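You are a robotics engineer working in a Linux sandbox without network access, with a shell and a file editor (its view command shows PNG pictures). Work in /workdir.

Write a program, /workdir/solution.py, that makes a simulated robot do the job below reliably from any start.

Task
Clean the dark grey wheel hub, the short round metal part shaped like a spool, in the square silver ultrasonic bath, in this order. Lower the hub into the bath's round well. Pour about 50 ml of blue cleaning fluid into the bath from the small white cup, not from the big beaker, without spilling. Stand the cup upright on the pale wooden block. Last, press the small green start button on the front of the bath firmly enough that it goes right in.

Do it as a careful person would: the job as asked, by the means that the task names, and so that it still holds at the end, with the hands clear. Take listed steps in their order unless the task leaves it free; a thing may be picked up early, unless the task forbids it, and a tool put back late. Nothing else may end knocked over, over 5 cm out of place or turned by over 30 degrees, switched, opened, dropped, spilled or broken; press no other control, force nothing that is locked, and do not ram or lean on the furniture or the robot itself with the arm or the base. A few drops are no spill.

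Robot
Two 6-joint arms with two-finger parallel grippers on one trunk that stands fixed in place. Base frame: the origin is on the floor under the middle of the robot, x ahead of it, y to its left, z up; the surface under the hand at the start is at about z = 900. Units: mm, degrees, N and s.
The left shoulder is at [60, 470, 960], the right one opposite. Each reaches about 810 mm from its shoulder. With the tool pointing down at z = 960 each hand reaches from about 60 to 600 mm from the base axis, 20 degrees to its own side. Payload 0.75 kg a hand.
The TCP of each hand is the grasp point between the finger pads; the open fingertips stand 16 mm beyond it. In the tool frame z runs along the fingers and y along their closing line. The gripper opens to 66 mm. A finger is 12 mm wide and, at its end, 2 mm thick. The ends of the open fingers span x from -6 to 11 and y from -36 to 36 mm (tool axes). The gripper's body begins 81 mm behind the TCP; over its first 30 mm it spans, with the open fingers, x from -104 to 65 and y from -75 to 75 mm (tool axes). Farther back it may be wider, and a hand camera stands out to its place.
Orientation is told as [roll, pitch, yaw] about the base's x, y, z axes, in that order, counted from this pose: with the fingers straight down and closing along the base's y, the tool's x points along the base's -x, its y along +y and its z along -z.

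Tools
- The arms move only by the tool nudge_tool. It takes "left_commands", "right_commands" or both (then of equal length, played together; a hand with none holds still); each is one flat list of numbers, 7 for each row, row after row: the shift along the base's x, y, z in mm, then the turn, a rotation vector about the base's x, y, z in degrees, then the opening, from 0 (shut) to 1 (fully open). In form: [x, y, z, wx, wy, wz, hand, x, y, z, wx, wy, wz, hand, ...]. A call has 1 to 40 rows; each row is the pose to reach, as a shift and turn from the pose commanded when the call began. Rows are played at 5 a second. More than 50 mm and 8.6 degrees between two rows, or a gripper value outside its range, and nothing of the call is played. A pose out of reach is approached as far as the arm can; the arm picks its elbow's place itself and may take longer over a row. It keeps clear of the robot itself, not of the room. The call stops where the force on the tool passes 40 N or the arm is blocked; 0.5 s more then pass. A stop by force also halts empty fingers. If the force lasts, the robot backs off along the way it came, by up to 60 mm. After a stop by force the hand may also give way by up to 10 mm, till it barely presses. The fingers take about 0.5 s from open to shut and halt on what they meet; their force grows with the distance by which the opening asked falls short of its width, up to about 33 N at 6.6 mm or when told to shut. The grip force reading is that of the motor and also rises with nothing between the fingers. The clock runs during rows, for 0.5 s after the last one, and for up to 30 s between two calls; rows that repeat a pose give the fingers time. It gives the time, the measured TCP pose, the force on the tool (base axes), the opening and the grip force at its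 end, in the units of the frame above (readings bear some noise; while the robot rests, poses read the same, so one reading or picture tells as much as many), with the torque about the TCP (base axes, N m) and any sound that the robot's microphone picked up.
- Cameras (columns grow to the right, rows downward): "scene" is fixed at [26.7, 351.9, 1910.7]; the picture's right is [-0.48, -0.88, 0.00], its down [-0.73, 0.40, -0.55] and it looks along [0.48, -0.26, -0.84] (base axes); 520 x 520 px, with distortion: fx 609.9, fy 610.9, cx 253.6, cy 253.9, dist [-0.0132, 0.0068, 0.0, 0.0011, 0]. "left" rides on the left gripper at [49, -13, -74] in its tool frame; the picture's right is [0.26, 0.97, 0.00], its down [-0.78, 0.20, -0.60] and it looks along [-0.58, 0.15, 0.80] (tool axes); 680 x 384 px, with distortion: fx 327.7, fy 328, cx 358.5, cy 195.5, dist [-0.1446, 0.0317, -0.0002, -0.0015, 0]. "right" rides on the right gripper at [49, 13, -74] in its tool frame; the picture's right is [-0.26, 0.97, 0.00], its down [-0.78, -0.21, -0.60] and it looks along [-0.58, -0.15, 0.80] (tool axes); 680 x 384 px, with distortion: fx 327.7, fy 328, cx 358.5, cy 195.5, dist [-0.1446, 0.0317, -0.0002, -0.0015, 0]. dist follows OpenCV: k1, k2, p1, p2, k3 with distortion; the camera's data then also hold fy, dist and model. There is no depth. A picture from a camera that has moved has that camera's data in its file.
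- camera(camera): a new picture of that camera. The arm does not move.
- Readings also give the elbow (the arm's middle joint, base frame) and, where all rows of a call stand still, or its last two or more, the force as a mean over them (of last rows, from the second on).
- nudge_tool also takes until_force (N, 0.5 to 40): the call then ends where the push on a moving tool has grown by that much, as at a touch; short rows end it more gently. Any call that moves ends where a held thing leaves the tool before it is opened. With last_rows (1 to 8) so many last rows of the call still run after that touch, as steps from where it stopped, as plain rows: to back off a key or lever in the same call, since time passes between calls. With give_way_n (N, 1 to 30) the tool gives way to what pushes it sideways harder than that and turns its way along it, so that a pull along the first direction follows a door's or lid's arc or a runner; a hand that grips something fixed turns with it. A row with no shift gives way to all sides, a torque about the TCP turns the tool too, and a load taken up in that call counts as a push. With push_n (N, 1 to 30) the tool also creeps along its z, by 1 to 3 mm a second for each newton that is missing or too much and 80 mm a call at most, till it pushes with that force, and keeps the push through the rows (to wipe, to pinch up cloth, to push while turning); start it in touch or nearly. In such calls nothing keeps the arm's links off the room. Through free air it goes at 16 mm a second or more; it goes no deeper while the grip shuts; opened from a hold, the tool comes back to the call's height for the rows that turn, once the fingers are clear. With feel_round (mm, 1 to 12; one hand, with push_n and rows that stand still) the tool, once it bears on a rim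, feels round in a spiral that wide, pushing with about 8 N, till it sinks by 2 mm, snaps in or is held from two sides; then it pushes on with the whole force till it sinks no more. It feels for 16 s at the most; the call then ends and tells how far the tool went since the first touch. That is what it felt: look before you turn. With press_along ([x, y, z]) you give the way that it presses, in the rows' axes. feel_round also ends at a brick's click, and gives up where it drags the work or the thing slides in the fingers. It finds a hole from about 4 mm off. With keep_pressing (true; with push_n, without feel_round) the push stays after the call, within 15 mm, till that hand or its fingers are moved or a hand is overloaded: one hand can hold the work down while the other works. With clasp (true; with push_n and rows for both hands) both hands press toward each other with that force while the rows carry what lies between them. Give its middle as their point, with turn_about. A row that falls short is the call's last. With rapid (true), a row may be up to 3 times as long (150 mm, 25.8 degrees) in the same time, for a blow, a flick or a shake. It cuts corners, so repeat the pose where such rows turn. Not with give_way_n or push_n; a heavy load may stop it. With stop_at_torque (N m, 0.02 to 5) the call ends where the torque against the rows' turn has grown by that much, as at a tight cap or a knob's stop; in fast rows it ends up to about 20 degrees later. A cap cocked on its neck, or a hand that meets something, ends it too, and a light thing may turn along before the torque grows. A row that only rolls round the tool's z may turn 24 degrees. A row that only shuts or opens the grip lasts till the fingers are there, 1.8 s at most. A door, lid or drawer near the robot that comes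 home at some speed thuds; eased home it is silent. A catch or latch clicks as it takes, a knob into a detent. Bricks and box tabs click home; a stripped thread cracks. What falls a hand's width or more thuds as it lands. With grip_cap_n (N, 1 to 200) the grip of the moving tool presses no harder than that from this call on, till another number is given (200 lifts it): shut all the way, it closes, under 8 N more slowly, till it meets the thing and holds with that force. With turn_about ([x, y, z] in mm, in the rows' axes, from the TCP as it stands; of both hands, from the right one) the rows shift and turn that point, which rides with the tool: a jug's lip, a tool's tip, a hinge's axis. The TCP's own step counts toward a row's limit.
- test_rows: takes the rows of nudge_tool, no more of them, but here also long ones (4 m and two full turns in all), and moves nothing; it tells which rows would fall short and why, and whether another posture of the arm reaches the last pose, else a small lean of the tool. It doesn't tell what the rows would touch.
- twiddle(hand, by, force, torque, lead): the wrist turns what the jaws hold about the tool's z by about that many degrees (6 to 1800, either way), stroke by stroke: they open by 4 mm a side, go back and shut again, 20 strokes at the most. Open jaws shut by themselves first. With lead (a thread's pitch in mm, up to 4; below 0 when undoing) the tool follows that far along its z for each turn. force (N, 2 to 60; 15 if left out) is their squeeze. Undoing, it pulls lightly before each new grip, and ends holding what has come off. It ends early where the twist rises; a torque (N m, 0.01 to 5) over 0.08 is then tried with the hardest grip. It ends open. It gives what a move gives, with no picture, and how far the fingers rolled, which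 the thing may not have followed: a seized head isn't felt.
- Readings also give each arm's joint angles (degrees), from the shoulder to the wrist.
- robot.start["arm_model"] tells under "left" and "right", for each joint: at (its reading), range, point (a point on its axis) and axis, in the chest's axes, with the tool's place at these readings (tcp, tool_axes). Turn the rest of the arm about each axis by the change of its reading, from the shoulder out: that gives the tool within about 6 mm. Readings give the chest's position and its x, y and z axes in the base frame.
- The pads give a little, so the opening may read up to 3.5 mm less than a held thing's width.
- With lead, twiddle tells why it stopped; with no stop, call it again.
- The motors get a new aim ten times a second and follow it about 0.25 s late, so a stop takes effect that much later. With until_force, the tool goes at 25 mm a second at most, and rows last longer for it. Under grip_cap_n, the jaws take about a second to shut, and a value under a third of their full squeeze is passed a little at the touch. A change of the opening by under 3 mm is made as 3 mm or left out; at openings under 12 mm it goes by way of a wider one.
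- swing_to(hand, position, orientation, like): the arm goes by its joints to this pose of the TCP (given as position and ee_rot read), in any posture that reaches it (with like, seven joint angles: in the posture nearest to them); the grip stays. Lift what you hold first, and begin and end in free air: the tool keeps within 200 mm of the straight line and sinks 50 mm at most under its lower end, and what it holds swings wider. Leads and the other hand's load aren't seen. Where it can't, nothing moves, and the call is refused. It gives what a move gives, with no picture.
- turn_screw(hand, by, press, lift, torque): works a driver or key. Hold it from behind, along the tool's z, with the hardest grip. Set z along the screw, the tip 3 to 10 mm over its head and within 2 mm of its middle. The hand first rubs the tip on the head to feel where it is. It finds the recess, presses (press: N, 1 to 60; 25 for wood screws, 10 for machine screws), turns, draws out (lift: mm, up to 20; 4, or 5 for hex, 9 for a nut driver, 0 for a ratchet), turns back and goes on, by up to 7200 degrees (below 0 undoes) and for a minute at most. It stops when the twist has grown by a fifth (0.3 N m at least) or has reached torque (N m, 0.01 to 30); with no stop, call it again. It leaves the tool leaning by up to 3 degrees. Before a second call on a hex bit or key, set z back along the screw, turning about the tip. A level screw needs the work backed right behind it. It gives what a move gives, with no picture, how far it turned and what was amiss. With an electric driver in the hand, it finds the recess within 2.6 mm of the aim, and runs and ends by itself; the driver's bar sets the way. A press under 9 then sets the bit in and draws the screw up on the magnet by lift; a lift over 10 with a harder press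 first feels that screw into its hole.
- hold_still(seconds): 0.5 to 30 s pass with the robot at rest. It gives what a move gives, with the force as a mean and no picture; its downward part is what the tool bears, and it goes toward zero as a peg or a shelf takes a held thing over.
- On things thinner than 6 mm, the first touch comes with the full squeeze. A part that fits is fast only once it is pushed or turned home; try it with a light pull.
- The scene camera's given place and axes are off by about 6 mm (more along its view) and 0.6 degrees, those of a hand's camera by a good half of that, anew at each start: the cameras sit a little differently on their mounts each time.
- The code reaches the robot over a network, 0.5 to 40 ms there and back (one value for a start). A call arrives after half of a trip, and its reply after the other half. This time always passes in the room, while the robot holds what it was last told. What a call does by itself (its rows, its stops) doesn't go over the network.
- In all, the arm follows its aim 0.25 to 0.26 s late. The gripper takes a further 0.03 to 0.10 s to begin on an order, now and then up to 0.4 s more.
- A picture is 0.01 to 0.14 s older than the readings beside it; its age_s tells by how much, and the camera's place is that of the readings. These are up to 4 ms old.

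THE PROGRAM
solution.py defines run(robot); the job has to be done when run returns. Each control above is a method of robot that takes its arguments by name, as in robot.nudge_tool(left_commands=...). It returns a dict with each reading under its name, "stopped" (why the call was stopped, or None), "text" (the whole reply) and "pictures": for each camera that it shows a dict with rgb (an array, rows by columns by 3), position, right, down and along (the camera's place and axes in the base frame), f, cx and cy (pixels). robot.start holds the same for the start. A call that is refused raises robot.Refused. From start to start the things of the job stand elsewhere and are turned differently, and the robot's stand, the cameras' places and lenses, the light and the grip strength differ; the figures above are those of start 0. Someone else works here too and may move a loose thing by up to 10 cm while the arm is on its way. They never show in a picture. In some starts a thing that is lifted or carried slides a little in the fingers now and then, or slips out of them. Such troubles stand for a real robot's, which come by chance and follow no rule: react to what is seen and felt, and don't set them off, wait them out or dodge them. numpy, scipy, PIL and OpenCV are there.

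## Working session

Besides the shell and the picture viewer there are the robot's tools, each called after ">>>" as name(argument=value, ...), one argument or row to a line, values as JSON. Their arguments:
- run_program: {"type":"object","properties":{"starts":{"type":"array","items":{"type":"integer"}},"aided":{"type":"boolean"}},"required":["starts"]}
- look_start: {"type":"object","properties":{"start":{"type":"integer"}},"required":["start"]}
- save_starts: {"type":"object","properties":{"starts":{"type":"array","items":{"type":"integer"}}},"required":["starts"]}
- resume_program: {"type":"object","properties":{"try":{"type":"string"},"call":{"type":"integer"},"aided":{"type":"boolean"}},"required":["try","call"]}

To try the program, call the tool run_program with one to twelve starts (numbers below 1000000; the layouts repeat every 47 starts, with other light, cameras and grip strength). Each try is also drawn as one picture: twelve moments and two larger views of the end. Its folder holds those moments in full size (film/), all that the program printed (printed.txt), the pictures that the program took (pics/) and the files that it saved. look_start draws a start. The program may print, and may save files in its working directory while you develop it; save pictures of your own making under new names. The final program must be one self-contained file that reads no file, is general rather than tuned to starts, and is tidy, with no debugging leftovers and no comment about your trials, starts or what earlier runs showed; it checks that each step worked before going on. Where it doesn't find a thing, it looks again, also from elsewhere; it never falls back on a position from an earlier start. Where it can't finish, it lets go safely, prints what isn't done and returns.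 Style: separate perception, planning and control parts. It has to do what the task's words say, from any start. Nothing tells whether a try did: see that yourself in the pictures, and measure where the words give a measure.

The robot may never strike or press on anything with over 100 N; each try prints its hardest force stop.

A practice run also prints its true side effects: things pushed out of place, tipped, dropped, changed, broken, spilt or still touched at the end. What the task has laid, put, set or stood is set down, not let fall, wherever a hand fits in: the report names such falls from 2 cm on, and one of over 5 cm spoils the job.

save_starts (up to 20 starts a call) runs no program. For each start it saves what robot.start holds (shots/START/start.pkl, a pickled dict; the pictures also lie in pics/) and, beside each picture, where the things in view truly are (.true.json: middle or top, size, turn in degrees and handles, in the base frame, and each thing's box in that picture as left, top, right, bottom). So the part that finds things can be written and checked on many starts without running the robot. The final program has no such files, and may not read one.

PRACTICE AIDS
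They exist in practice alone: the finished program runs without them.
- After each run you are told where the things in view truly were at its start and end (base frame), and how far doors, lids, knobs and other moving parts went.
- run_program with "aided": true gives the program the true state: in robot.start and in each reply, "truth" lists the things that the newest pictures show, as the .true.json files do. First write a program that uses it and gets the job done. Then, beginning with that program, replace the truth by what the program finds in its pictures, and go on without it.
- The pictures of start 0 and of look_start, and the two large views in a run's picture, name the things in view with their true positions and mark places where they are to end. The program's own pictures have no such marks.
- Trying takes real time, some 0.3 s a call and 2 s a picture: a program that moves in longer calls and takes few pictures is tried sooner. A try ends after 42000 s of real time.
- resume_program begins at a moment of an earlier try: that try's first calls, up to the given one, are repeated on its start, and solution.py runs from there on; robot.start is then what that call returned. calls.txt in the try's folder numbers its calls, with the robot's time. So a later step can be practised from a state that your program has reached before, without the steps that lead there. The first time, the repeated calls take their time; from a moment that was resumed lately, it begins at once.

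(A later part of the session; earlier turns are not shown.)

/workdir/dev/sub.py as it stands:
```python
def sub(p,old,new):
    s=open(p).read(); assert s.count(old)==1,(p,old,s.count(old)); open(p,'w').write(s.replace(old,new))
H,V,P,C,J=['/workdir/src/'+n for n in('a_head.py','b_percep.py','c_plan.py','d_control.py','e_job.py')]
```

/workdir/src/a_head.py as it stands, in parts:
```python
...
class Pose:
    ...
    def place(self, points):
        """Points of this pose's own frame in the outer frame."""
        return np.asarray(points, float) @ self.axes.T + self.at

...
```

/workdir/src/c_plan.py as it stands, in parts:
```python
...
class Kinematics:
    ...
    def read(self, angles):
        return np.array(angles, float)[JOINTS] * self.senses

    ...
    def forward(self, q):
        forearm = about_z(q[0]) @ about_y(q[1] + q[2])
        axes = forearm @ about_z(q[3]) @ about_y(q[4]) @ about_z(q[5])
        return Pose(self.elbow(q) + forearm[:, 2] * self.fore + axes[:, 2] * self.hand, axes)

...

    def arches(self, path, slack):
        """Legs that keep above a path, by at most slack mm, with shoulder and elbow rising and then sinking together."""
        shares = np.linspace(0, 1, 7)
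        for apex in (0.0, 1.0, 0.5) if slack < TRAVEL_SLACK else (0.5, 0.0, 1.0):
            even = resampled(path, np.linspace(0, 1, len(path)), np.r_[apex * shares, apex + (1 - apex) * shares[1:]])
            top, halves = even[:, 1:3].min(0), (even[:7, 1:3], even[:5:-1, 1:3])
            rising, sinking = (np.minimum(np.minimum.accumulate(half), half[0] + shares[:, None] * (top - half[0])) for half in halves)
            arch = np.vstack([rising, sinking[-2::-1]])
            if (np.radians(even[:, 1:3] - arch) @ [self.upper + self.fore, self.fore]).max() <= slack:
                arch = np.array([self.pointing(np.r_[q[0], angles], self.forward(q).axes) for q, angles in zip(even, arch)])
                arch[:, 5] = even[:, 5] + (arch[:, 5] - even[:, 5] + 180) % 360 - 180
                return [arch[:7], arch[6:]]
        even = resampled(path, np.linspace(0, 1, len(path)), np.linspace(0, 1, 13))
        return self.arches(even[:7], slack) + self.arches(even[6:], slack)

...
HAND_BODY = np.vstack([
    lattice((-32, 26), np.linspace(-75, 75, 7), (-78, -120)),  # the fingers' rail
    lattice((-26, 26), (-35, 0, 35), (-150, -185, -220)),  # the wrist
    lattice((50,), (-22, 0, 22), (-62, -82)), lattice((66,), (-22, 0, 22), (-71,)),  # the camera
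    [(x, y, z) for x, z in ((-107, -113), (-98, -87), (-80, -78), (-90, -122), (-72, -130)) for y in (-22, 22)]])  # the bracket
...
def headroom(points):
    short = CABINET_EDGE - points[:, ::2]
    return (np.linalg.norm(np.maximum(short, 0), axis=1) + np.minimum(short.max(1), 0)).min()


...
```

```bash
cd /workdir && python3 - <<'E'
exec(open('dev/sub.py').read())
sub(P,"""                return [arch[:7], arch[6:]]
""","""                if self.headroom(arch) > min(self.headroom(even) - 8, 28.0):
                    return [arch[:7], arch[6:]]
""")
sub(P,"""    def arches(self, path, slack):""","""    def headroom(self, path):
        return min(headroom(self.forward(q).place(HAND_BODY)) for q in path)

    def arches(self, path, slack):""")
E
(python3 dev/t_well.py 0 15 34 15+20 &  python3 dev/t_plan.py 15 0 34 35 16 26 17 6; wait)
```

```text
0 x729 d700 low 1 tilt 40 leans [1, 8, 7, 5, 2, 0] bends [31, 31, 31, 31, 31, 31] | n15 head 28 hand 43 load 27 z1199 | n13 head 14 hand -2 load 9 z1137 | n13 head 13 hand 8 load 10 z1147
15 side -1 tilt 40 b36 ln0-1 room 8 13 | T60 b15 roll 13 50 c15 z1146 head 27 28 | [0. 0.] b81 ln0-0 3 | 6+18 c41 z1084 h12/56 | 15.4s cpu 0.3
15 x721 d692 low 2 tilt 40 leans [1, 8, 7, 5, 2, 0] bends [36, 36, 36, 36, 36, 36] | n14 head 32 hand 52 load 27 z1178 | n12 head 21 hand -2 load 10 z1137 | n12 head 20 hand 8 load 12 z1147
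34 x716 d709 low 0 tilt 40 leans [1, 7, 7, 4, 2, 0] bends [24, 24, 24, 24, 24, 24] | n30 head 31 hand 67 load 23 z1199 | n14 head 19 hand -3 load 10 z1137 | n13 head 19 hand 8 load 11 z1147
 0 side -1 tilt 40 b31 ln0-1 room 8 13 | T55 b17 roll 12 50 c11 z1126 head 32 23 | [0. 0.] b83 ln0-0 3 | 6+14 c42 z1084 h22/56 | 14.6s cpu 0.3
15+20 x741 d711 low 2 tilt 40 leans [4, 5, 3, 4, 2, 0] bends [12, 12, 12, 12, 12, 12] | n33 head 5 hand 58 load 22 z1196 | n14 head -5 hand -2 load 11 z1137 | n13 head -5 hand 8 load 11 z1147
34 side  1 tilt 40 b24 ln0-1 room 8 14 | T60 b20 roll 11 38 c11 z1152 head 41 22 | [0. 0.] b54 ln0-0 3 | 6+22 c37 z1085 h30/56 | 13.8s cpu 0.3
35 side -1 tilt 40 b28 ln0-3 room 8 11 | T55 b23 roll 13 49 c12 z1134 head 40 35 | [0. 0.] b22 ln0-3 3 | 9+24 c18 z1162 h44/56 | 17.0s cpu 0.3
16 side  1 tilt 40 b44 ln0-5 room 8 9 | T50 b14 roll 12 49 c14 z1145 head 30 23 | [0. 0.] b86 ln0-0 3 | 6+21 c43 z1084 h12/56 | 15.8s cpu 0.3
26 side -1 tilt 40 b17 ln1-2 room 8 12 | T60 b22 roll 11 37 c11 z1144 head 37 29 | [0. 0.] b64 ln0-0 3 | 6+15 c37 z1079 h30/56 | 12.2s cpu 0.3
17 side -1 tilt 40 b14 ln0-6 room 7 11 | T60 b15 roll 13 42 c15 z1169 head 35 32 | [0. 0.] b75 ln0-0 3 | 6+15 c41 z1072 h0/56 | 13.2s cpu 0.2
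 6 side -1 tilt 40 b15 ln0-11 room 7 10 | T60 b16 roll 11 54 c17 z1166 head 65 65 | [-32.  -7.] b12 ln6-9 3 | 6+36 c37 z1147 h0/56 | 19.8s cpu 0.1
```

```bash
cd /workdir && cat dev/build.py dev/devlib.py && python3 dev/build.py && python3 -c "import ast;ast.parse(open('solution.py').read())"
```

```text
import sys,glob,base64,pickle
# usage: build.py [final] [extra.py ...] [ckpt.pkl]
args=sys.argv[1:]; final='final' in args
parts=[open(f).read() for f in sorted(glob.glob('/workdir/src/*.py'))]
if final:
    text='\n\n'.join(parts); text=''.join(l for l in text.splitlines(True) if '# DEV' not in l)
else:
    text='\n\n'.join(parts+[open('/workdir/dev/devlib.py').read()]+[open(a).read() for a in args if a.endswith('.py')])
    ck=[a for a in args if a.endswith('.pkl')]
    if ck:
        b=open(ck[0],'rb').read(); print('call',pickle.loads(b)['calls'])
        text+='\ndef run(robot):\n    resumed(dev_restore(robot,%r))\n'%base64.b64encode(b).decode()
    text+='''
_run = run
def run(robot):
    try: _run(Counted(robot))
    finally: dev_dump()
'''
open('/workdir/solution.py','w').write(text)
compile(text,'solution.py','exec')
import pickle
np.set_printoptions(linewidth=220, suppress=True)
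DEVLOG = []
NAMES={'hub':'wheel hub with a proud bearing','cup':'degreaser cup','beaker':'beaker of cleaning fluid','block':'pine offcut','bath':'ultrasonic bath'}
def dev_move(arm, part):
    r = arm.reply
    DEVLOG.append(dict(kind='move', side=arm.side, cmd=np.array(part), q=arm.q, sag=arm.sag.copy(), friction=arm.friction.copy(), offsets=arm.calibration.offsets.copy(), opening=arm.opening,
                       reply={k: v for k, v in r.items() if k not in ('pictures', 'text', 'truth', 'arm_model')}))
    odd = {k: v for k, v in r.items() if 'reach' in k or 'sound' in k or (k == 'stopped' and v)}
    if odd: print('  !!', r['t'], odd)
def dev_err(arm, goal, n):
    t = arm.tool
    DEVLOG.append(dict(kind='err', n=n, dp=t.at - goal.at, dr=turn_vector(t.axes @ goal.axes.T), at=goal.at))
    if DEV_VERBOSE: print('   mv%d' % n, goal.at.round(0), 'err', (t.at - goal.at).round(1), turn_vector(t.axes @ goal.axes.T).round(1), 'lead', (arm.command - arm.q).round(1), 'F', arm.reply.get(arm.side + '_mean force'), 'w', arm.width)
def dev_pic(arm, camera, reply, view, tag):
    pic = dict(reply['pictures'][camera]); pic['rgb'] = cv2.imencode('.png', np.asarray(pic['rgb'], np.uint8))[1]
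    DEVLOG.append(dict(kind='pic', camera=camera, pic=pic, q=arm.q, offsets=arm.calibration.offsets.copy(), width=arm.width, t=arm.reply['t'], tag=tag,
                       pose=(view.pose.at, view.pose.axes), tool=(arm.tool.at, arm.tool.axes), truth=reply.get('truth'), fits=[]))
def dev_fit(shape, sighting, note=''):
    pics = [e for e in DEVLOG if e['kind'] == 'pic']; e = pics[-1]
    e['fits'].append((shape.name, sighting.pose.at, sighting.pose.axes, sighting.support, sighting.in_view, note))
    T = {t['name']: t for t in e['truth'] or []}; t = T.get(NAMES[shape.name]); err = ''
    if t: err = 'true %s err %s' % (t['centre'], (sighting.pose.at - [*t['centre'][:2], t['foot_top_z'][0]]).round(0))
    print(' p%d %s %s %s at %s lean %.1f sup %.2f view %.2f %s' % (len(pics) - 1, e['camera'], shape.name, note, sighting.pose.at.round(1), sighting.pose.lean, sighting.support, sighting.in_view, err))
def dev_dump():
    pickle.dump(DEVLOG, open('log.pkl', 'wb'))
DEV_VERBOSE = False
class Counted:
    def __init__(s, robot): s._r = robot; s.calls = 0
    def __getattr__(s, name):
        a = getattr(s._r, name)
        if name in ('start', 'Refused'): return a
        def call(*x, **k):
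            s.calls += 1
            return a(*x, **k)
        return call
def dev_plain(v):
    if isinstance(v, Pose): return ('__pose', v.at, v.axes)
    return v
def dev_checkpoint(job, name):
    def arm(a): return dict(vars={k: v for k, v in vars(a).items() if k not in ('robot', 'kinematics', 'calibration', 'reply')}, kin=vars(a.kinematics), cal={k: v for k, v in vars(a.calibration).items() if k != 'kinematics'}, reply={k: v for k, v in a.reply.items() if k not in ('pictures', 'truth')})
    def plain(d): return {k: dev_plain(v) for k, v in d.items() if isinstance(v, (Pose, int, float, bool, str, np.ndarray, np.generic, type(None)))}
    state = dict(arm=arm(job.arm), other=arm(job.other), eyes=plain(vars(job.eyes)), job=plain(vars(job)), things={s.name: dev_plain(p) for s, p in job.things.items()}, calls=job.arm.robot.calls)
    pickle.dump(state, open('ckpt_%s.pkl' % name, 'wb')); print('CHECKPOINT', name, 'call', job.arm.robot.calls, 't', job.arm.reply['t'])
def dev_restore(robot, blob):
    import base64
    st = pickle.loads(base64.b64decode(blob))
    def un(v): return Pose(v[1], v[2]) if isinstance(v, tuple) and v and v[0] == '__pose' else v
    def make(cls, d):
        o = cls.__new__(cls); vars(o).update({k: un(v) for k, v in d.items()}); return o
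    def arm(d):
        k = make(Kinematics, d['kin']); return make(Arm, dict(d['vars'], robot=robot, kinematics=k, calibration=make(Calibration, dict(d['cal'], kinematics=k)), reply=d['reply']))
    a = arm(st['arm']); shapes = {s.name: s for s in (HUB, CUP, BEAKER, BLOCK, BATH)}; things = {shapes[n]: un(p) for n, p in st['things'].items()}
    eyes = make(Eyes, dict(st['eyes'], robot=robot, arm=a, things=things)); robot.calls = st['calls']
    return make(Job, dict(st['job'], arm=a, other=arm(st['other']), kinematics=a.kinematics, eyes=eyes, things=things))
import builtins
DEV_OUT = open('out.txt', 'w')
def say(*a):
    builtins.print(*a); builtins.print(*a, file=DEV_OUT, flush=True)
def print(*a):
    builtins.print(*a, file=DEV_OUT, flush=True)
DEV_DRY = False
def dev_last(start, last): return start + 3 if DEV_DRY else last
def dev_pose(view): [e for e in DEVLOG if e['kind'] == 'pic'][-1]['pose'] = (view.pose.at, view.pose.axes)
def dev_checkpoint(job, name): print('CHECKPOINT', name, 'call', job.robot.calls, 't', job.arm.reply['t'])
def dev_true(name, key):
    e = [e for e in DEVLOG if e['kind'] == 'pic'][-1]
    return 'true', {t['name']: t for t in e['truth'] or []}.get(NAMES[name], {}).get(key)
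```

>>> run_program(
  starts=[15,0,22,6,26,2,7,34],
  aided=true,
)

```text
start 15: the program ran to its end; ended at 125 s after 84 calls; force stops 0; side effects: none; picture: runs/023_start15/film.png
truly, at the start (base frame, mm): wheel hub with a proud bearing middle [260.0, 208.0, 922.0], turned 31.0 degrees; ultrasonic bath middle [719.0, 267.0, 970.0], turned -99.0 degrees; degreaser cup middle [455.0, 167.0, 935.0], turned 66.0 degrees; pine offcut middle [441.0, 36.0, 917.0], turned -3.0 degrees; ultrasonic bath start button middle [604.0, 220.0, 935.0], slid to -0.0 (shut 0.0, open 4.0); beaker of cleaning fluid middle [418.0, 480.0, 965.0], turned 90.0 degrees; oily rag middle [320.0, 394.0, 902.0], its own corners [[375.0, 367.0, 901.0], [373.0, 367.0, 903.0], [265.0, 369.0, 903.0], [266.0, 369.0, 901.0]], 72% lying open; tarnished brass strip middle [279.0, -365.0, 906.0], turned 90.0 degrees; greasy sprocket middle [310.0, -600.0, 901.0], turned 90.0 degrees; red charger lead middle [401.0, 665.0, 908.0]; hub bearing middle [260.0, 208.0, 950.0], slid to 0.0 (shut 0.0, open 9.0); pillar drill on button middle [474.0, -725.0, 1415.0], slid to -0.0 (shut 0.0, open 4.0); rusty steel bar middle [338.0, -150.0, 906.0], turned -90.0 degrees; car charger dial middle [597.0, 708.0, 975.0], turned to 0.0 degrees (shut 0.0, open 140.0)
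truly, at the end (base frame, mm): wheel hub with a proud bearing middle [712.0, 302.0, 996.0], turned 97.0 degrees; ultrasonic bath middle [719.0, 267.0, 970.0], turned -99.0 degrees; degreaser cup middle [448.0, 41.0, 969.0], turned 65.0 degrees; pine offcut middle [441.0, 36.0, 917.0], turned -3.0 degrees; ultrasonic bath start button middle [605.0, 219.0, 935.0], slid to -0.0 (shut 0.0, open 4.0); hub bearing middle [712.0, 302.0, 1024.0], slid to 0.0 (shut 0.0, open 9.0); tarnished brass strip middle [279.0, -365.0, 906.0], turned 90.0 degrees; beaker of cleaning fluid middle [418.0, 480.0, 965.0], turned 90.0 degrees; oily rag middle [320.0, 394.0, 902.0], its own corners [[375.0, 367.0, 901.0], [373.0, 367.0, 903.0], [265.0, 369.0, 903.0], [266.0, 369.0, 901.0]], 72% lying open; ultrasonic bath plug middle [837.0, 250.0, 1080.0], turned -90.0 degrees; rusty steel bar middle [338.0, -150.0, 906.0], turned -90.0 degrees; greasy sprocket middle [310.0, -600.0, 901.0], turned 90.0 degrees; bench polisher switch middle [565.0, -150.0, 934.0], turned to -14.0 degrees (shut -14.0, open 14.0); wire wheel and mop middle [638.0, -150.0, 1030.0], turned to 0.0 degrees (shut 0.0, open 360.0); speaker strips drawer middle [767.0, 198.0, 1323.0], slid to 0.0 (shut 0.0, open 115.0); drill chuck middle [518.0, -750.0, 1243.0], turned to 0.0 degrees (shut 0.0, open 360.0)
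truly, parts that move: ultrasonic bath start button slides from 0 (shut) to 4 (open) mm: -0 at the start, -0 to 4 on the way, -0 at the end; hub bearing slides from 0 (shut) to 9 (open) mm: 0 at the start, 0 to 0 on the way, 0 at the end; pillar drill on button slides from 0 (shut) to 4 (open) mm: -0 at the start, -0 to -0 on the way, -0 at the end; car charger dial turns from 0 (shut) to 140 (open) degrees: 0 at the start, 0 to 0 on the way, 0 at the end; earth strips drawer slides from 0 (shut) to 115 (open) mm: 0 at the start, 0 to 0 on the way, 0 at the end; speaker strips drawer slides from 0 (shut) to 115 (open) mm: 0 at the start, 0 to 0 on the way, 0 at the end; bell strips drawer slides from 0 (shut) to 115 (open) mm: 0 at the start, 0 to 0 on the way, 0 at the end; speaker relays drawer slides from 0 (shut) to 115 (open) mm: 0 at the start, 0 to 0 on the way, 0 at the end
POUR t 103.1 V 97.0 last 61.6
LEFT 52.0 poured 44.9 t 111.0
PRESS 7.0 [ 4.6 -5.1 -4.3] ['click'] [-21.4, 11.8, 1.4] t 123.8
DONE t 125.4

start 0: the program ran to its end; ended at 138 s after 93 calls; force stops 0; side effects: none; picture: runs/023_start0/film.png
truly, at the start (base frame, mm): wheel hub with a proud bearing middle [323.0, 132.0, 922.0], turned -153.0 degrees; ultrasonic bath middle [727.0, 265.0, 970.0], turned -111.0 degrees; degreaser cup middle [503.0, 85.0, 935.0], turned 18.0 degrees; pine offcut middle [335.0, -29.0, 917.0], turned 12.0 degrees; ultrasonic bath start button middle [605.0, 242.0, 935.0], slid to -0.0 (shut 0.0, open 4.0); tarnished brass strip middle [329.0, -415.0, 906.0], turned 90.0 degrees; beaker of cleaning fluid middle [468.0, 430.0, 965.0], turned 90.0 degrees; oily rag middle [370.0, 344.0, 902.0], its own corners [[425.0, 317.0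, 901.0], [423.0, 317.0, 903.0], [315.0, 319.0, 903.0], [316.0, 319.0, 901.0]], 72% lying open; greasy sprocket middle [360.0, -650.0, 901.0], turned 90.0 degrees; red charger lead middle [451.0, 615.0, 908.0]; red charger clip middle [488.0, 660.0, 946.0], turned 90.0 degrees; rusty steel bar middle [388.0, -200.0, 906.0], turned -90.0 degrees; black charger clip middle [488.0, 740.0, 946.0], turned 90.0 degrees; hub bearing middle [323.0, 132.0, 950.0], slid to 0.0 (shut 0.0, open 9.0); black charger lead middle [451.0, 785.0, 908.0]; car charger dial middle [647.0, 658.0, 975.0], turned to 0.0 degrees (shut 0.0, open 140.0)
truly, at the end (base frame, mm): wheel hub with a proud bearing middle [720.0, 295.0, 996.0], turned -92.0 degrees; ultrasonic bath middle [729.0, 264.0, 970.0], turned -110.0 degrees; degreaser cup middle [333.0, -32.0, 969.0], turned -1.0 degrees; pine offcut middle [334.0, -29.0, 917.0], turned 12.0 degrees; ultrasonic bath start button middle [607.0, 239.0, 935.0], slid to -0.0 (shut 0.0, open 4.0); hub bearing middle [720.0, 295.0, 1024.0], slid to 0.0 (shut 0.0, open 9.0); beaker of cleaning fluid middle [468.0, 430.0, 965.0], turned 90.0 degrees; oily rag middle [370.0, 344.0, 902.0], its own corners [[425.0, 317.0, 901.0], [423.0, 317.0, 903.0], [315.0, 319.0, 903.0], [316.0, 319.0, 901.0]], 72% lying open; tarnished brass strip middle [329.0, -415.0, 906.0], turned 90.0 degrees; rusty steel bar middle [388.0, -200.0, 906.0], turned -90.0 degrees; ultrasonic bath cord middle [875.0, 216.0, 938.0]; ultrasonic bath plug middle [887.0, 200.0, 1080.0], turned -90.0 degrees; red charger lead middle [451.0, 615.0, 908.0]; bench polisher switch middle [615.0, -200.0, 934.0], turned to -14.0 degrees (shut -14.0, open 14.0); car charger dial middle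 [647.0, 658.0, 975.0], turned to 0.0 degrees (shut 0.0, open 140.0); wire wheel and mop middle [688.0, -200.0, 1030.0], turned to 0.0 degrees (shut 0.0, open 360.0)
truly, parts that move: ultrasonic bath start button slides from 0 (shut) to 4 (open) mm: -0 at the start, -0 to 4 on the way, -0 at the end; hub bearing slides from 0 (shut) to 9 (open) mm: 0 at the start, 0 to 0 on the way, 0 at the end; car charger dial turns from 0 (shut) to 140 (open) degrees: 0 at the start, 0 to 0 on the way, 0 at the end; earth strips drawer slides from 0 (shut) to 115 (open) mm: 0 at the start, 0 to 0 on the way, 0 at the end; bell strips drawer slides from 0 (shut) to 115 (open) mm: 0 at the start, 0 to 0 on the way, 0 at the end; speaker strips drawer slides from 0 (shut) to 115 (open) mm: 0 at the start, 0 to 0 on the way, 0 at the end; bench polisher switch turns from -14 (shut) to 14 (open) degrees: -14 at the start, -14 to -14 on the way, -14 at the end; wire wheel and mop turns from 0 (shut) to 360 (open) degrees: 0 at the start, 0 to 0 on the way, 0 at the end
POUR t 115.5 V 92.0 last 63.4
LEFT 39.8 poured 52.2 t 126.2
PRESS 7.0 [ 4.4  0.7 -4.8] ['click'] [-22.8, 11.1, 0.3] t 136.9
DONE t 138.5

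start 22: the program ran to its end; ended at 142 s after 99 calls; force stops 0; side effects: none; picture: runs/023_start22/film.png
truly, at the start (base frame, mm): wheel hub with a proud bearing middle [260.0, 89.0, 922.0], turned 4.0 degrees; ultrasonic bath middle [579.0, 98.0, 970.0], turned -110.0 degrees; degreaser cup middle [389.0, 85.0, 935.0], turned 30.0 degrees; pine offcut middle [279.0, -66.0, 917.0], turned 150.0 degrees; ultrasonic bath start button middle [457.0, 73.0, 935.0], slid to -0.0 (shut 0.0, open 4.0); beaker of cleaning fluid middle [418.0, 380.0, 965.0], turned 90.0 degrees; tarnished brass strip middle [279.0, -465.0, 906.0], turned 90.0 degrees; red charger lead middle [401.0, 565.0, 908.0]; red charger clip middle [438.0, 610.0, 946.0], turned 90.0 degrees; oily rag middle [320.0, 294.0, 902.0], its own corners [[375.0, 267.0, 901.0], [373.0, 267.0, 903.0], [265.0, 269.0, 903.0], [266.0, 269.0, 901.0]], 72% lying open; rusty steel bar middle [338.0, -250.0, 906.0], turned -90.0 degrees; greasy sprocket middle [310.0, -700.0, 901.0], turned 90.0 degrees; car charger dial middle [597.0, 608.0, 975.0], turned to 0.0 degrees (shut 0.0, open 140.0); black charger lead middle [401.0, 735.0, 908.0]; bench polisher switch middle [565.0, -250.0, 934.0], turned to -14.0 degrees (shut -14.0, open 14.0); wire wheel and mop middle [638.0, -250.0, 1030.0], turned to 0.0 degrees (shut 0.0, open 360.0)
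truly, at the end (base frame, mm): wheel hub with a proud bearing middle [600.0, 123.0, 996.0], turned 35.0 degrees; ultrasonic bath middle [580.0, 97.0, 970.0], turned -109.0 degrees; degreaser cup middle [282.0, -67.0, 969.0], turned 5.0 degrees; pine offcut middle [279.0, -66.0, 917.0], turned 150.0 degrees; ultrasonic bath start button middle [459.0, 71.0, 935.0], slid to -0.0 (shut 0.0, open 4.0); hub bearing middle [600.0, 123.0, 1024.0], slid to 0.0 (shut 0.0, open 9.0); oily rag middle [320.0, 294.0, 902.0], its own corners [[375.0, 267.0, 901.0], [373.0, 267.0, 903.0], [265.0, 269.0, 903.0], [266.0, 269.0, 901.0]], 72% lying open; beaker of cleaning fluid middle [418.0, 380.0, 965.0], turned 90.0 degrees; rusty steel bar middle [338.0, -250.0, 906.0], turned -90.0 degrees; tarnished brass strip middle [279.0, -465.0, 906.0], turned 90.0 degrees; ultrasonic bath cord middle [770.0, 98.0, 945.0]; bench polisher switch middle [565.0, -250.0, 934.0], turned to -14.0 degrees (shut -14.0, open 14.0); wire wheel and mop middle [638.0, -250.0, 1030.0], turned to 0.0 degrees (shut 0.0, open 360.0); ultrasonic bath plug middle [837.0, 150.0, 1080.0], turned -90.0 degrees
truly, parts that move: ultrasonic bath start button slides from 0 (shut) to 4 (open) mm: -0 at the start, -0 to 4 on the way, -0 at the end; car charger dial turns from 0 (shut) to 140 (open) degrees: 0 at the start, 0 to 0 on the way, 0 at the end; bench polisher switch turns from -14 (shut) to 14 (open) degrees: -14 at the start, -14 to -14 on the way, -14 at the end; wire wheel and mop turns from 0 (shut) to 360 (open) degrees: 0 at the start, 0 to 0 on the way, 0 at the end; hub bearing slides from 0 (shut) to 9 (open) mm: 0 at the start, 0 to 0 on the way, 0 at the end; earth strips drawer slides from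 0 (shut) to 115 (open) mm: 0 at the start, 0 to 0 on the way, 0 at the end; speaker strips drawer slides from 0 (shut) to 115 (open) mm: 0 at the start, 0 to 0 on the way, 0 at the end; drill chuck turns from 0 (shut) to 360 (open) degrees: 0 at the start, 0 to 0 on the way, 0 at the end
POUR t 124.5 V 95.0 last 62.3
LEFT 44.3 poured 50.7 t 130.1
PRESS 7.0 [ 4.7 -5.8 -4. ] ['click'] [-17.2, 15.2, 1.5] t 140.5
DONE t 142.1

start 6: the program ran to its end; ended at 149 s after 92 calls; force stops 3, the hardest at 40 N; side effects: none; picture: runs/023_start6/film.png
truly, at the start (base frame, mm): wheel hub with a proud bearing middle [251.0, 119.0, 922.0], turned 112.0 degrees; ultrasonic bath middle [627.0, 48.0, 970.0], turned -103.0 degrees; degreaser cup middle [415.0, -11.0, 935.0], turned -160.0 degrees; pine offcut middle [446.0, -209.0, 917.0], turned -92.0 degrees; ultrasonic bath start button middle [509.0, 8.0, 935.0], slid to -0.0 (shut 0.0, open 4.0); red charger clip middle [438.0, 510.0, 946.0], turned 90.0 degrees; red charger lead middle [401.0, 465.0, 908.0]; tarnished brass strip middle [279.0, -565.0, 906.0], turned 90.0 degrees; black charger clip middle [438.0, 590.0, 946.0], turned 90.0 degrees; rusty steel bar middle [338.0, -350.0, 906.0], turned -90.0 degrees; beaker of cleaning fluid middle [418.0, 280.0, 965.0], turned 90.0 degrees; black charger lead middle [401.0, 635.0, 908.0]; car charger dial middle [597.0, 508.0, 975.0], turned to 0.0 degrees (shut 0.0, open 140.0); bench polisher switch middle [565.0, -350.0, 934.0], turned to -14.0 degrees (shut -14.0, open 14.0); oily rag middle [320.0, 194.0, 902.0], its own corners [[375.0, 167.0, 901.0], [373.0, 167.0, 903.0], [265.0, 169.0, 903.0], [266.0, 169.0, 901.0]], 72% lying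 open; wire wheel and mop middle [638.0, -350.0, 1030.0], turned to 0.0 degrees (shut 0.0, open 360.0)
truly, at the end (base frame, mm): wheel hub with a proud bearing middle [625.0, 83.0, 996.0], turned 167.0 degrees; ultrasonic bath middle [628.0, 47.0, 970.0], turned -102.0 degrees; degreaser cup middle [446.0, -188.0, 969.0], turned -156.0 degrees; pine offcut middle [446.0, -209.0, 917.0], turned -92.0 degrees; ultrasonic bath start button middle [511.0, 7.0, 935.0], slid to -0.0 (shut 0.0, open 4.0); hub bearing middle [625.0, 83.0, 1024.0], slid to 0.0 (shut 0.0, open 9.0); oily rag middle [320.0, 194.0, 902.0], its own corners [[375.0, 167.0, 901.0], [373.0, 167.0, 903.0], [265.0, 169.0, 903.0], [266.0, 169.0, 901.0]], 72% lying open; beaker of cleaning fluid middle [418.0, 280.0, 965.0], turned 90.0 degrees; wire wheel and mop middle [638.0, -350.0, 1030.0], turned to 0.0 degrees (shut 0.0, open 360.0); rusty steel bar middle [338.0, -350.0, 906.0], turned -90.0 degrees; bench polisher switch middle [565.0, -350.0, 934.0], turned to -14.0 degrees (shut -14.0, open 14.0); ultrasonic bath cord middle [804.0, 31.0, 941.0]; tarnished brass strip middle [279.0, -565.0, 906.0], turned 90.0 degrees; 6 mm drills box middle [725.0, -455.0, 1398.0], turned -97.0 degrees; 5 mm drills box middle [731.0, -357.0, 1398.0], turned -92.0 degrees; ultrasonic bath plug middle [837.0, 50.0, 1080.0], turned -90.0 degrees
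truly, parts that move: ultrasonic bath start button slides from 0 (shut) to 4 (open) mm: -0 at the start, -0 to 4 on the way, -0 at the end; car charger dial turns from 0 (shut) to 140 (open) degrees: 0 at the start, 0 to 0 on the way, 0 at the end; bench polisher switch turns from -14 (shut) to 14 (open) degrees: -14 at the start, -14 to -14 on the way, -14 at the end; wire wheel and mop turns from 0 (shut) to 360 (open) degrees: 0 at the start, 0 to 0 on the way, 0 at the end; hub bearing slides from 0 (shut) to 9 (open) mm: 0 at the start, 0 to 0 on the way, 0 at the end; earth strips drawer slides from 0 (shut) to 115 (open) mm: 0 at the start, 0 to 0 on the way, 0 at the end; speaker relays drawer slides from 0 (shut) to 115 (open) mm: 0 at the start, 0 to 0 on the way, 0 at the end; speaker strips drawer slides from 0 (shut) to 115 (open) mm: 0 at the start, 0 to 0 on the way, 0 at the end
POUR t 113.3 V 70.2 last 73.3
LEFT 22.1 poured 48.1 t 131.4
PRESS 7.0 [ 3.2 -8.9 -3.1] ['click'] [-21.1, 18.8, 0.3] t 147.7
DONE t 149.3

start 26: the program ran to its end; ended at 138 s after 87 calls; force stops 0; side effects: none; picture: runs/023_start26/film.png
truly, at the start (base frame, mm): wheel hub with a proud bearing middle [369.0, 74.0, 922.0], turned 96.0 degrees; ultrasonic bath middle [708.0, 172.0, 970.0], turned -114.0 degrees; degreaser cup middle [501.0, 80.0, 935.0], turned -15.0 degrees; pine offcut middle [364.0, -85.0, 917.0], turned 97.0 degrees; ultrasonic bath start button middle [584.0, 156.0, 935.0], slid to -0.0 (shut 0.0, open 4.0); tarnished brass strip middle [329.0, -515.0, 906.0], turned 90.0 degrees; red charger clip middle [488.0, 560.0, 946.0], turned 90.0 degrees; red charger lead middle [451.0, 515.0, 908.0]; beaker of cleaning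 fluid middle [468.0, 330.0, 965.0], turned 90.0 degrees; rusty steel bar middle [388.0, -300.0, 906.0], turned -90.0 degrees; black charger clip middle [488.0, 640.0, 946.0], turned 90.0 degrees; oily rag middle [370.0, 244.0, 902.0], its own corners [[425.0, 217.0, 901.0], [423.0, 217.0, 903.0], [315.0, 219.0, 903.0], [316.0, 219.0, 901.0]], 72% lying open; black charger lead middle [451.0, 685.0, 908.0]; greasy sprocket middle [360.0, -750.0, 901.0], turned 90.0 degrees; car charger dial middle [647.0, 558.0, 975.0], turned to 0.0 degrees (shut 0.0, open 140.0); bench polisher switch middle [615.0, -300.0, 934.0], turned to -14.0 degrees (shut -14.0, open 14.0)
truly, at the end (base frame, mm): wheel hub with a proud bearing middle [712.0, 203.0, 996.0], turned 136.0 degrees; ultrasonic bath middle [709.0, 171.0, 970.0], turned -114.0 degrees; degreaser cup middle [367.0, -89.0, 969.0], turned -34.0 degrees; pine offcut middle [364.0, -85.0, 917.0], turned 97.0 degrees; ultrasonic bath start button middle [586.0, 154.0, 935.0], slid to -0.0 (shut 0.0, open 4.0); beaker of cleaning fluid middle [468.0, 330.0, 965.0], turned 90.0 degrees; oily rag middle [370.0, 244.0, 902.0], its own corners [[425.0, 217.0, 901.0], [423.0, 217.0, 903.0], [315.0, 219.0, 903.0], [316.0, 219.0, 901.0]], 72% lying open; hub bearing middle [712.0, 203.0, 1024.0], slid to 0.0 (shut 0.0, open 9.0); rusty steel bar middle [388.0, -300.0, 906.0], turned -90.0 degrees; tarnished brass strip middle [329.0, -515.0, 906.0], turned 90.0 degrees; ultrasonic bath cord middle [869.0, 102.0, 940.0]; red charger lead middle [451.0, 515.0, 908.0]; ultrasonic bath plug middle [887.0, 100.0, 1080.0], turned -90.0 degrees; red charger clip middle [488.0, 560.0, 946.0], turned 90.0 degrees; car charger dial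 middle [647.0, 558.0, 975.0], turned to 0.0 degrees (shut 0.0, open 140.0); bench polisher switch middle [615.0, -300.0, 934.0], turned to -14.0 degrees (shut -14.0, open 14.0)
truly, parts that move: ultrasonic bath start button slides from 0 (shut) to 4 (open) mm: -0 at the start, -0 to 4 on the way, -0 at the end; car charger dial turns from 0 (shut) to 140 (open) degrees: 0 at the start, 0 to 0 on the way, 0 at the end; bench polisher switch turns from -14 (shut) to 14 (open) degrees: -14 at the start, -14 to -14 on the way, -14 at the end; wire wheel and mop turns from 0 (shut) to 360 (open) degrees: 0 at the start, 0 to 0 on the way, 0 at the end; hub bearing slides from 0 (shut) to 9 (open) mm: 0 at the start, 0 to 0 on the way, 0 at the end; bell strips drawer slides from 0 (shut) to 115 (open) mm: 0 at the start, 0 to 0 on the way, 0 at the end; earth strips drawer slides from 0 (shut) to 115 (open) mm: 0 at the start, 0 to 0 on the way, 0 at the end; earth relays drawer slides from 0 (shut) to 115 (open) mm: 0 at the start, 0 to 0 on the way, 0 at the end
POUR t 119.1 V 82.7 last 67.2
LEFT 26.6 poured 56.1 t 125.0
PRESS 7.0 [ 1.7 -3.7 -4.9] ['click'] [-20.5, 17.1, 1.8] t 136.1
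DONE t 137.7

start 2: the program ran to its end; ended at 139 s after 95 calls; force stops 0; side effects: none; picture: runs/023_start2/film.png
truly, at the start (base frame, mm): wheel hub with a proud bearing middle [304.0, 142.0, 922.0], turned -8.0 degrees; ultrasonic bath middle [670.0, 187.0, 970.0], turned -108.0 degrees; degreaser cup middle [496.0, -6.0, 935.0], turned 54.0 degrees; pine offcut middle [287.0, -102.0, 917.0], turned -165.0 degrees; ultrasonic bath start button middle [549.0, 157.0, 935.0], slid to -0.0 (shut 0.0, open 4.0); tarnished brass strip middle [279.0, -515.0, 906.0], turned 90.0 degrees; red charger clip middle [438.0, 560.0, 946.0], turned 90.0 degrees; beaker of cleaning fluid middle [418.0, 330.0, 965.0], turned 90.0 degrees; red charger lead middle [401.0, 515.0, 908.0]; black charger clip middle [438.0, 640.0, 946.0], turned 90.0 degrees; rusty steel bar middle [338.0, -300.0, 906.0], turned -90.0 degrees; oily rag middle [320.0, 244.0, 902.0], its own corners [[375.0, 217.0, 901.0], [373.0, 217.0, 903.0], [265.0, 219.0, 903.0], [266.0, 219.0, 901.0]], 72% lying open; black charger lead middle [401.0, 685.0, 908.0]; car charger dial middle [597.0, 558.0, 975.0], turned to 0.0 degrees (shut 0.0, open 140.0); greasy sprocket middle [310.0, -750.0, 901.0], turned 90.0 degrees; bench polisher switch middle [565.0, -300.0, 934.0], turned to -14.0 degrees (shut -14.0, open 14.0)
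truly, at the end (base frame, mm): wheel hub with a proud bearing middle [685.0, 217.0, 996.0], turned 33.0 degrees; ultrasonic bath middle [671.0, 186.0, 970.0], turned -107.0 degrees; degreaser cup middle [285.0, -105.0, 969.0], turned 33.0 degrees; pine offcut middle [287.0, -102.0, 917.0], turned -165.0 degrees; ultrasonic bath start button middle [551.0, 155.0, 935.0], slid to -0.0 (shut 0.0, open 4.0); beaker of cleaning fluid middle [418.0, 330.0, 965.0], turned 90.0 degrees; oily rag middle [320.0, 244.0, 902.0], its own corners [[375.0, 217.0, 901.0], [373.0, 217.0, 903.0], [265.0, 219.0, 903.0], [266.0, 219.0, 901.0]], 72% lying open; hub bearing middle [685.0, 217.0, 1024.0], slid to 0.0 (shut 0.0, open 9.0); rusty steel bar middle [338.0, -300.0, 906.0], turned -90.0 degrees; tarnished brass strip middle [279.0, -515.0, 906.0], turned 90.0 degrees; ultrasonic bath cord middle [820.0, 124.0, 938.0]; ultrasonic bath plug middle [837.0, 100.0, 1080.0], turned -90.0 degrees; red charger lead middle [401.0, 515.0, 908.0]; bench polisher switch middle [565.0, -300.0, 934.0], turned to -14.0 degrees (shut -14.0, open 14.0); red charger clip middle [438.0, 560.0, 946.0], turned 90.0 degrees; wire wheel and mop middle [638.0, -300.0, 1030.0], turned to 0.0 degrees (shut 0.0, open 360.0)
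truly, parts that move: ultrasonic bath start button slides from 0 (shut) to 4 (open) mm: -0 at the start, -0 to 4 on the way, -0 at the end; car charger dial turns from 0 (shut) to 140 (open) degrees: 0 at the start, 0 to 0 on the way, 0 at the end; bench polisher switch turns from -14 (shut) to 14 (open) degrees: -14 at the start, -14 to -14 on the way, -14 at the end; wire wheel and mop turns from 0 (shut) to 360 (open) degrees: 0 at the start, 0 to 0 on the way, 0 at the end; hub bearing slides from 0 (shut) to 9 (open) mm: 0 at the start, 0 to 0 on the way, 0 at the end; bell strips drawer slides from 0 (shut) to 115 (open) mm: 0 at the start, 0 to 0 on the way, 0 at the end; earth strips drawer slides from 0 (shut) to 115 (open) mm: 0 at the start, 0 to 0 on the way, 0 at the end; trailer strips drawer slides from 0 (shut) to 115 (open) mm: 0 at the start, 0 to 0 on the way, 0 at the end
SETBACK 23.3 the hub is no longer where it was
POUR t 120.8 V 71.8 last 72.4
LEFT 18.0 poured 53.8 t 127.0
PRESS 7.0 [ 2.8 -6.8 -4.4] ['click'] [-20.9, 14.1, 1.7] t 137.6
DONE t 139.2

start 7: the program ran to its end; ended at 124 s after 87 calls; force stops 0; side effects: none; picture: runs/023_start7/film.png
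truly, at the start (base frame, mm): wheel hub with a proud bearing middle [309.0, 169.0, 922.0], turned 3.0 degrees; ultrasonic bath middle [646.0, 183.0, 970.0], turned -92.0 degrees; degreaser cup middle [311.0, 75.0, 935.0], turned 72.0 degrees; pine offcut middle [451.0, -65.0, 917.0], turned -84.0 degrees; ultrasonic bath start button middle [537.0, 122.0, 935.0], slid to -0.0 (shut 0.0, open 4.0); beaker of cleaning fluid middle [418.0, 380.0, 965.0], turned 90.0 degrees; tarnished brass strip middle [279.0, -465.0, 906.0], turned 90.0 degrees; red charger lead middle [401.0, 565.0, 908.0]; red charger clip middle [438.0, 610.0, 946.0], turned 90.0 degrees; oily rag middle [320.0, 294.0, 902.0], its own corners [[375.0, 267.0, 901.0], [373.0, 267.0, 903.0], [265.0, 269.0, 903.0], [266.0, 269.0, 901.0]], 72% lying open; rusty steel bar middle [338.0, -250.0, 906.0], turned -90.0 degrees; greasy sprocket middle [310.0, -700.0, 901.0], turned 90.0 degrees; hub bearing middle [309.0, 169.0, 950.0], slid to 0.0 (shut 0.0, open 9.0); car charger dial middle [597.0, 608.0, 975.0], turned to 0.0 degrees (shut 0.0, open 140.0); black charger lead middle [401.0, 735.0, 908.0]; bench polisher switch middle [565.0, -250.0, 934.0], turned to -14.0 degrees (shut -14.0, open 14.0)
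truly, at the end (base frame, mm): wheel hub with a proud bearing middle [631.0, 153.0, 996.0], turned 38.0 degrees; ultrasonic bath middle [646.0, 183.0, 970.0], turned -92.0 degrees; degreaser cup middle [450.0, -67.0, 969.0], turned 68.0 degrees; pine offcut middle [451.0, -65.0, 917.0], turned -84.0 degrees; ultrasonic bath start button middle [538.0, 122.0, 935.0], slid to -0.0 (shut 0.0, open 4.0); hub bearing middle [631.0, 153.0, 1024.0], slid to 0.0 (shut 0.0, open 9.0); oily rag middle [320.0, 294.0, 902.0], its own corners [[375.0, 267.0, 901.0], [373.0, 267.0, 903.0], [265.0, 269.0, 903.0], [266.0, 269.0, 901.0]], 72% lying open; beaker of cleaning fluid middle [418.0, 380.0, 965.0], turned 90.0 degrees; tarnished brass strip middle [279.0, -465.0, 906.0], turned 90.0 degrees; rusty steel bar middle [338.0, -250.0, 906.0], turned -90.0 degrees; ultrasonic bath cord middle [817.0, 161.0, 939.0]; bench polisher switch middle [565.0, -250.0, 934.0], turned to -14.0 degrees (shut -14.0, open 14.0); wire wheel and mop middle [638.0, -250.0, 1030.0], turned to 0.0 degrees (shut 0.0, open 360.0); ultrasonic bath plug middle [837.0, 150.0, 1080.0], turned -90.0 degrees; greasy sprocket middle [310.0, -700.0, 901.0], turned 90.0 degrees
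truly, parts that move: ultrasonic bath start button slides from 0 (shut) to 4 (open) mm: -0 at the start, -0 to 4 on the way, -0 at the end; hub bearing slides from 0 (shut) to 9 (open) mm: 0 at the start, 0 to 0 on the way, 0 at the end; car charger dial turns from 0 (shut) to 140 (open) degrees: 0 at the start, 0 to 0 on the way, 0 at the end; bench polisher switch turns from -14 (shut) to 14 (open) degrees: -14 at the start, -14 to -14 on the way, -14 at the end; wire wheel and mop turns from 0 (shut) to 360 (open) degrees: 0 at the start, 0 to 0 on the way, 0 at the end; earth strips drawer slides from 0 (shut) to 115 (open) mm: 0 at the start, 0 to 0 on the way, 0 at the end; bell strips drawer slides from 0 (shut) to 115 (open) mm: 0 at the start, 0 to 0 on the way, 0 at the end; speaker relays drawer slides from 0 (shut) to 115 (open) mm: 0 at the start, 0 to 0 on the way, 0 at the end
POUR t 106.2 V 94.6 last 62.5
LEFT 46.8 poured 47.8 t 112.3
PRESS 7.0 [ 1.  -6.3 -2.7] ['click'] [-18.0, 12.9, 0.7] t 122.9
DONE t 124.4

start 34: the program ran to its end; ended at 110 s after 74 calls; force stops 0; side effects: none; picture: runs/023_start34/film.png
truly, at the start (base frame, mm): wheel hub with a proud bearing middle [270.0, 69.0, 922.0], turned 79.0 degrees; ultrasonic bath middle [714.0, 202.0, 970.0], turned -108.0 degrees; degreaser cup middle [404.0, 134.0, 935.0], turned -170.0 degrees; pine offcut middle [397.0, -95.0, 917.0], turned 62.0 degrees; ultrasonic bath start button middle [593.0, 173.0, 935.0], slid to -0.0 (shut 0.0, open 4.0); tarnished brass strip middle [279.0, -515.0, 906.0], turned 90.0 degrees; red charger clip middle [438.0, 560.0, 946.0], turned 90.0 degrees; beaker of cleaning fluid middle [418.0, 330.0, 965.0], turned 90.0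 degrees; red charger lead middle [401.0, 515.0, 908.0]; black charger clip middle [438.0, 640.0, 946.0], turned 90.0 degrees; rusty steel bar middle [338.0, -300.0, 906.0], turned -90.0 degrees; oily rag middle [320.0, 244.0, 902.0], its own corners [[375.0, 217.0, 901.0], [373.0, 217.0, 903.0], [265.0, 219.0, 903.0], [266.0, 219.0, 901.0]], 72% lying open; black charger lead middle [401.0, 685.0, 908.0]; car charger dial middle [597.0, 558.0, 975.0], turned to 0.0 degrees (shut 0.0, open 140.0); greasy sprocket middle [310.0, -750.0, 901.0], turned 90.0 degrees; bench polisher switch middle [565.0, -300.0, 934.0], turned to -14.0 degrees (shut -14.0, open 14.0)
truly, at the end (base frame, mm): wheel hub with a proud bearing middle [680.0, 194.0, 996.0], turned 147.0 degrees; ultrasonic bath middle [716.0, 201.0, 970.0], turned -108.0 degrees; degreaser cup middle [394.0, -98.0, 969.0], turned 168.0 degrees; pine offcut middle [397.0, -95.0, 917.0], turned 62.0 degrees; ultrasonic bath start button middle [595.0, 171.0, 935.0], slid to -0.0 (shut 0.0, open 4.0); hub bearing middle [680.0, 194.0, 1024.0], slid to 0.0 (shut 0.0, open 9.0); beaker of cleaning fluid middle [418.0, 330.0, 965.0], turned 90.0 degrees; oily rag middle [320.0, 244.0, 902.0], its own corners [[375.0, 217.0, 901.0], [373.0, 217.0, 903.0], [265.0, 219.0, 903.0], [266.0, 219.0, 901.0]], 72% lying open; rusty steel bar middle [338.0, -300.0, 906.0], turned -90.0 degrees; tarnished brass strip middle [279.0, -515.0, 906.0], turned 90.0 degrees; ultrasonic bath cord middle [833.0, 140.0, 947.0]; ultrasonic bath plug middle [837.0, 100.0, 1080.0], turned -90.0 degrees; bench polisher switch middle [565.0, -300.0, 934.0], turned to -14.0 degrees (shut -14.0, open 14.0); wire wheel and mop middle [638.0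, -300.0, 1030.0], turned to 0.0 degrees (shut 0.0, open 360.0); red charger lead middle [401.0, 515.0, 908.0]; car charger dial middle [597.0, 558.0, 975.0], turned to 0.0 degrees (shut 0.0, open 140.0)
truly, parts that move: ultrasonic bath start button slides from 0 (shut) to 4 (open) mm: -0 at the start, -0 to 4 on the way, -0 at the end; car charger dial turns from 0 (shut) to 140 (open) degrees: 0 at the start, 0 to 0 on the way, 0 at the end; bench polisher switch turns from -14 (shut) to 14 (open) degrees: -14 at the start, -14 to -14 on the way, -14 at the end; wire wheel and mop turns from 0 (shut) to 360 (open) degrees: 0 at the start, 0 to 0 on the way, 0 at the end; hub bearing slides from 0 (shut) to 9 (open) mm: 0 at the start, 0 to 0 on the way, 0 at the end; bell strips drawer slides from 0 (shut) to 115 (open) mm: 0 at the start, 0 to 0 on the way, 0 at the end; earth strips drawer slides from 0 (shut) to 115 (open) mm: 0 at the start, 0 to 0 on the way, 0 at the end; earth relays drawer slides from 0 (shut) to 115 (open) mm: 0 at the start, 0 to 0 on the way, 0 at the end
POUR t 90.4 V 74.6 last 71.0
LEFT 17.3 poured 57.3 t 97.0
PRESS 7.0 [ 4.  -3.  -4.6] ['click'] [-23.4, 15.6, 1.5] t 108.0
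DONE t 109.6
```

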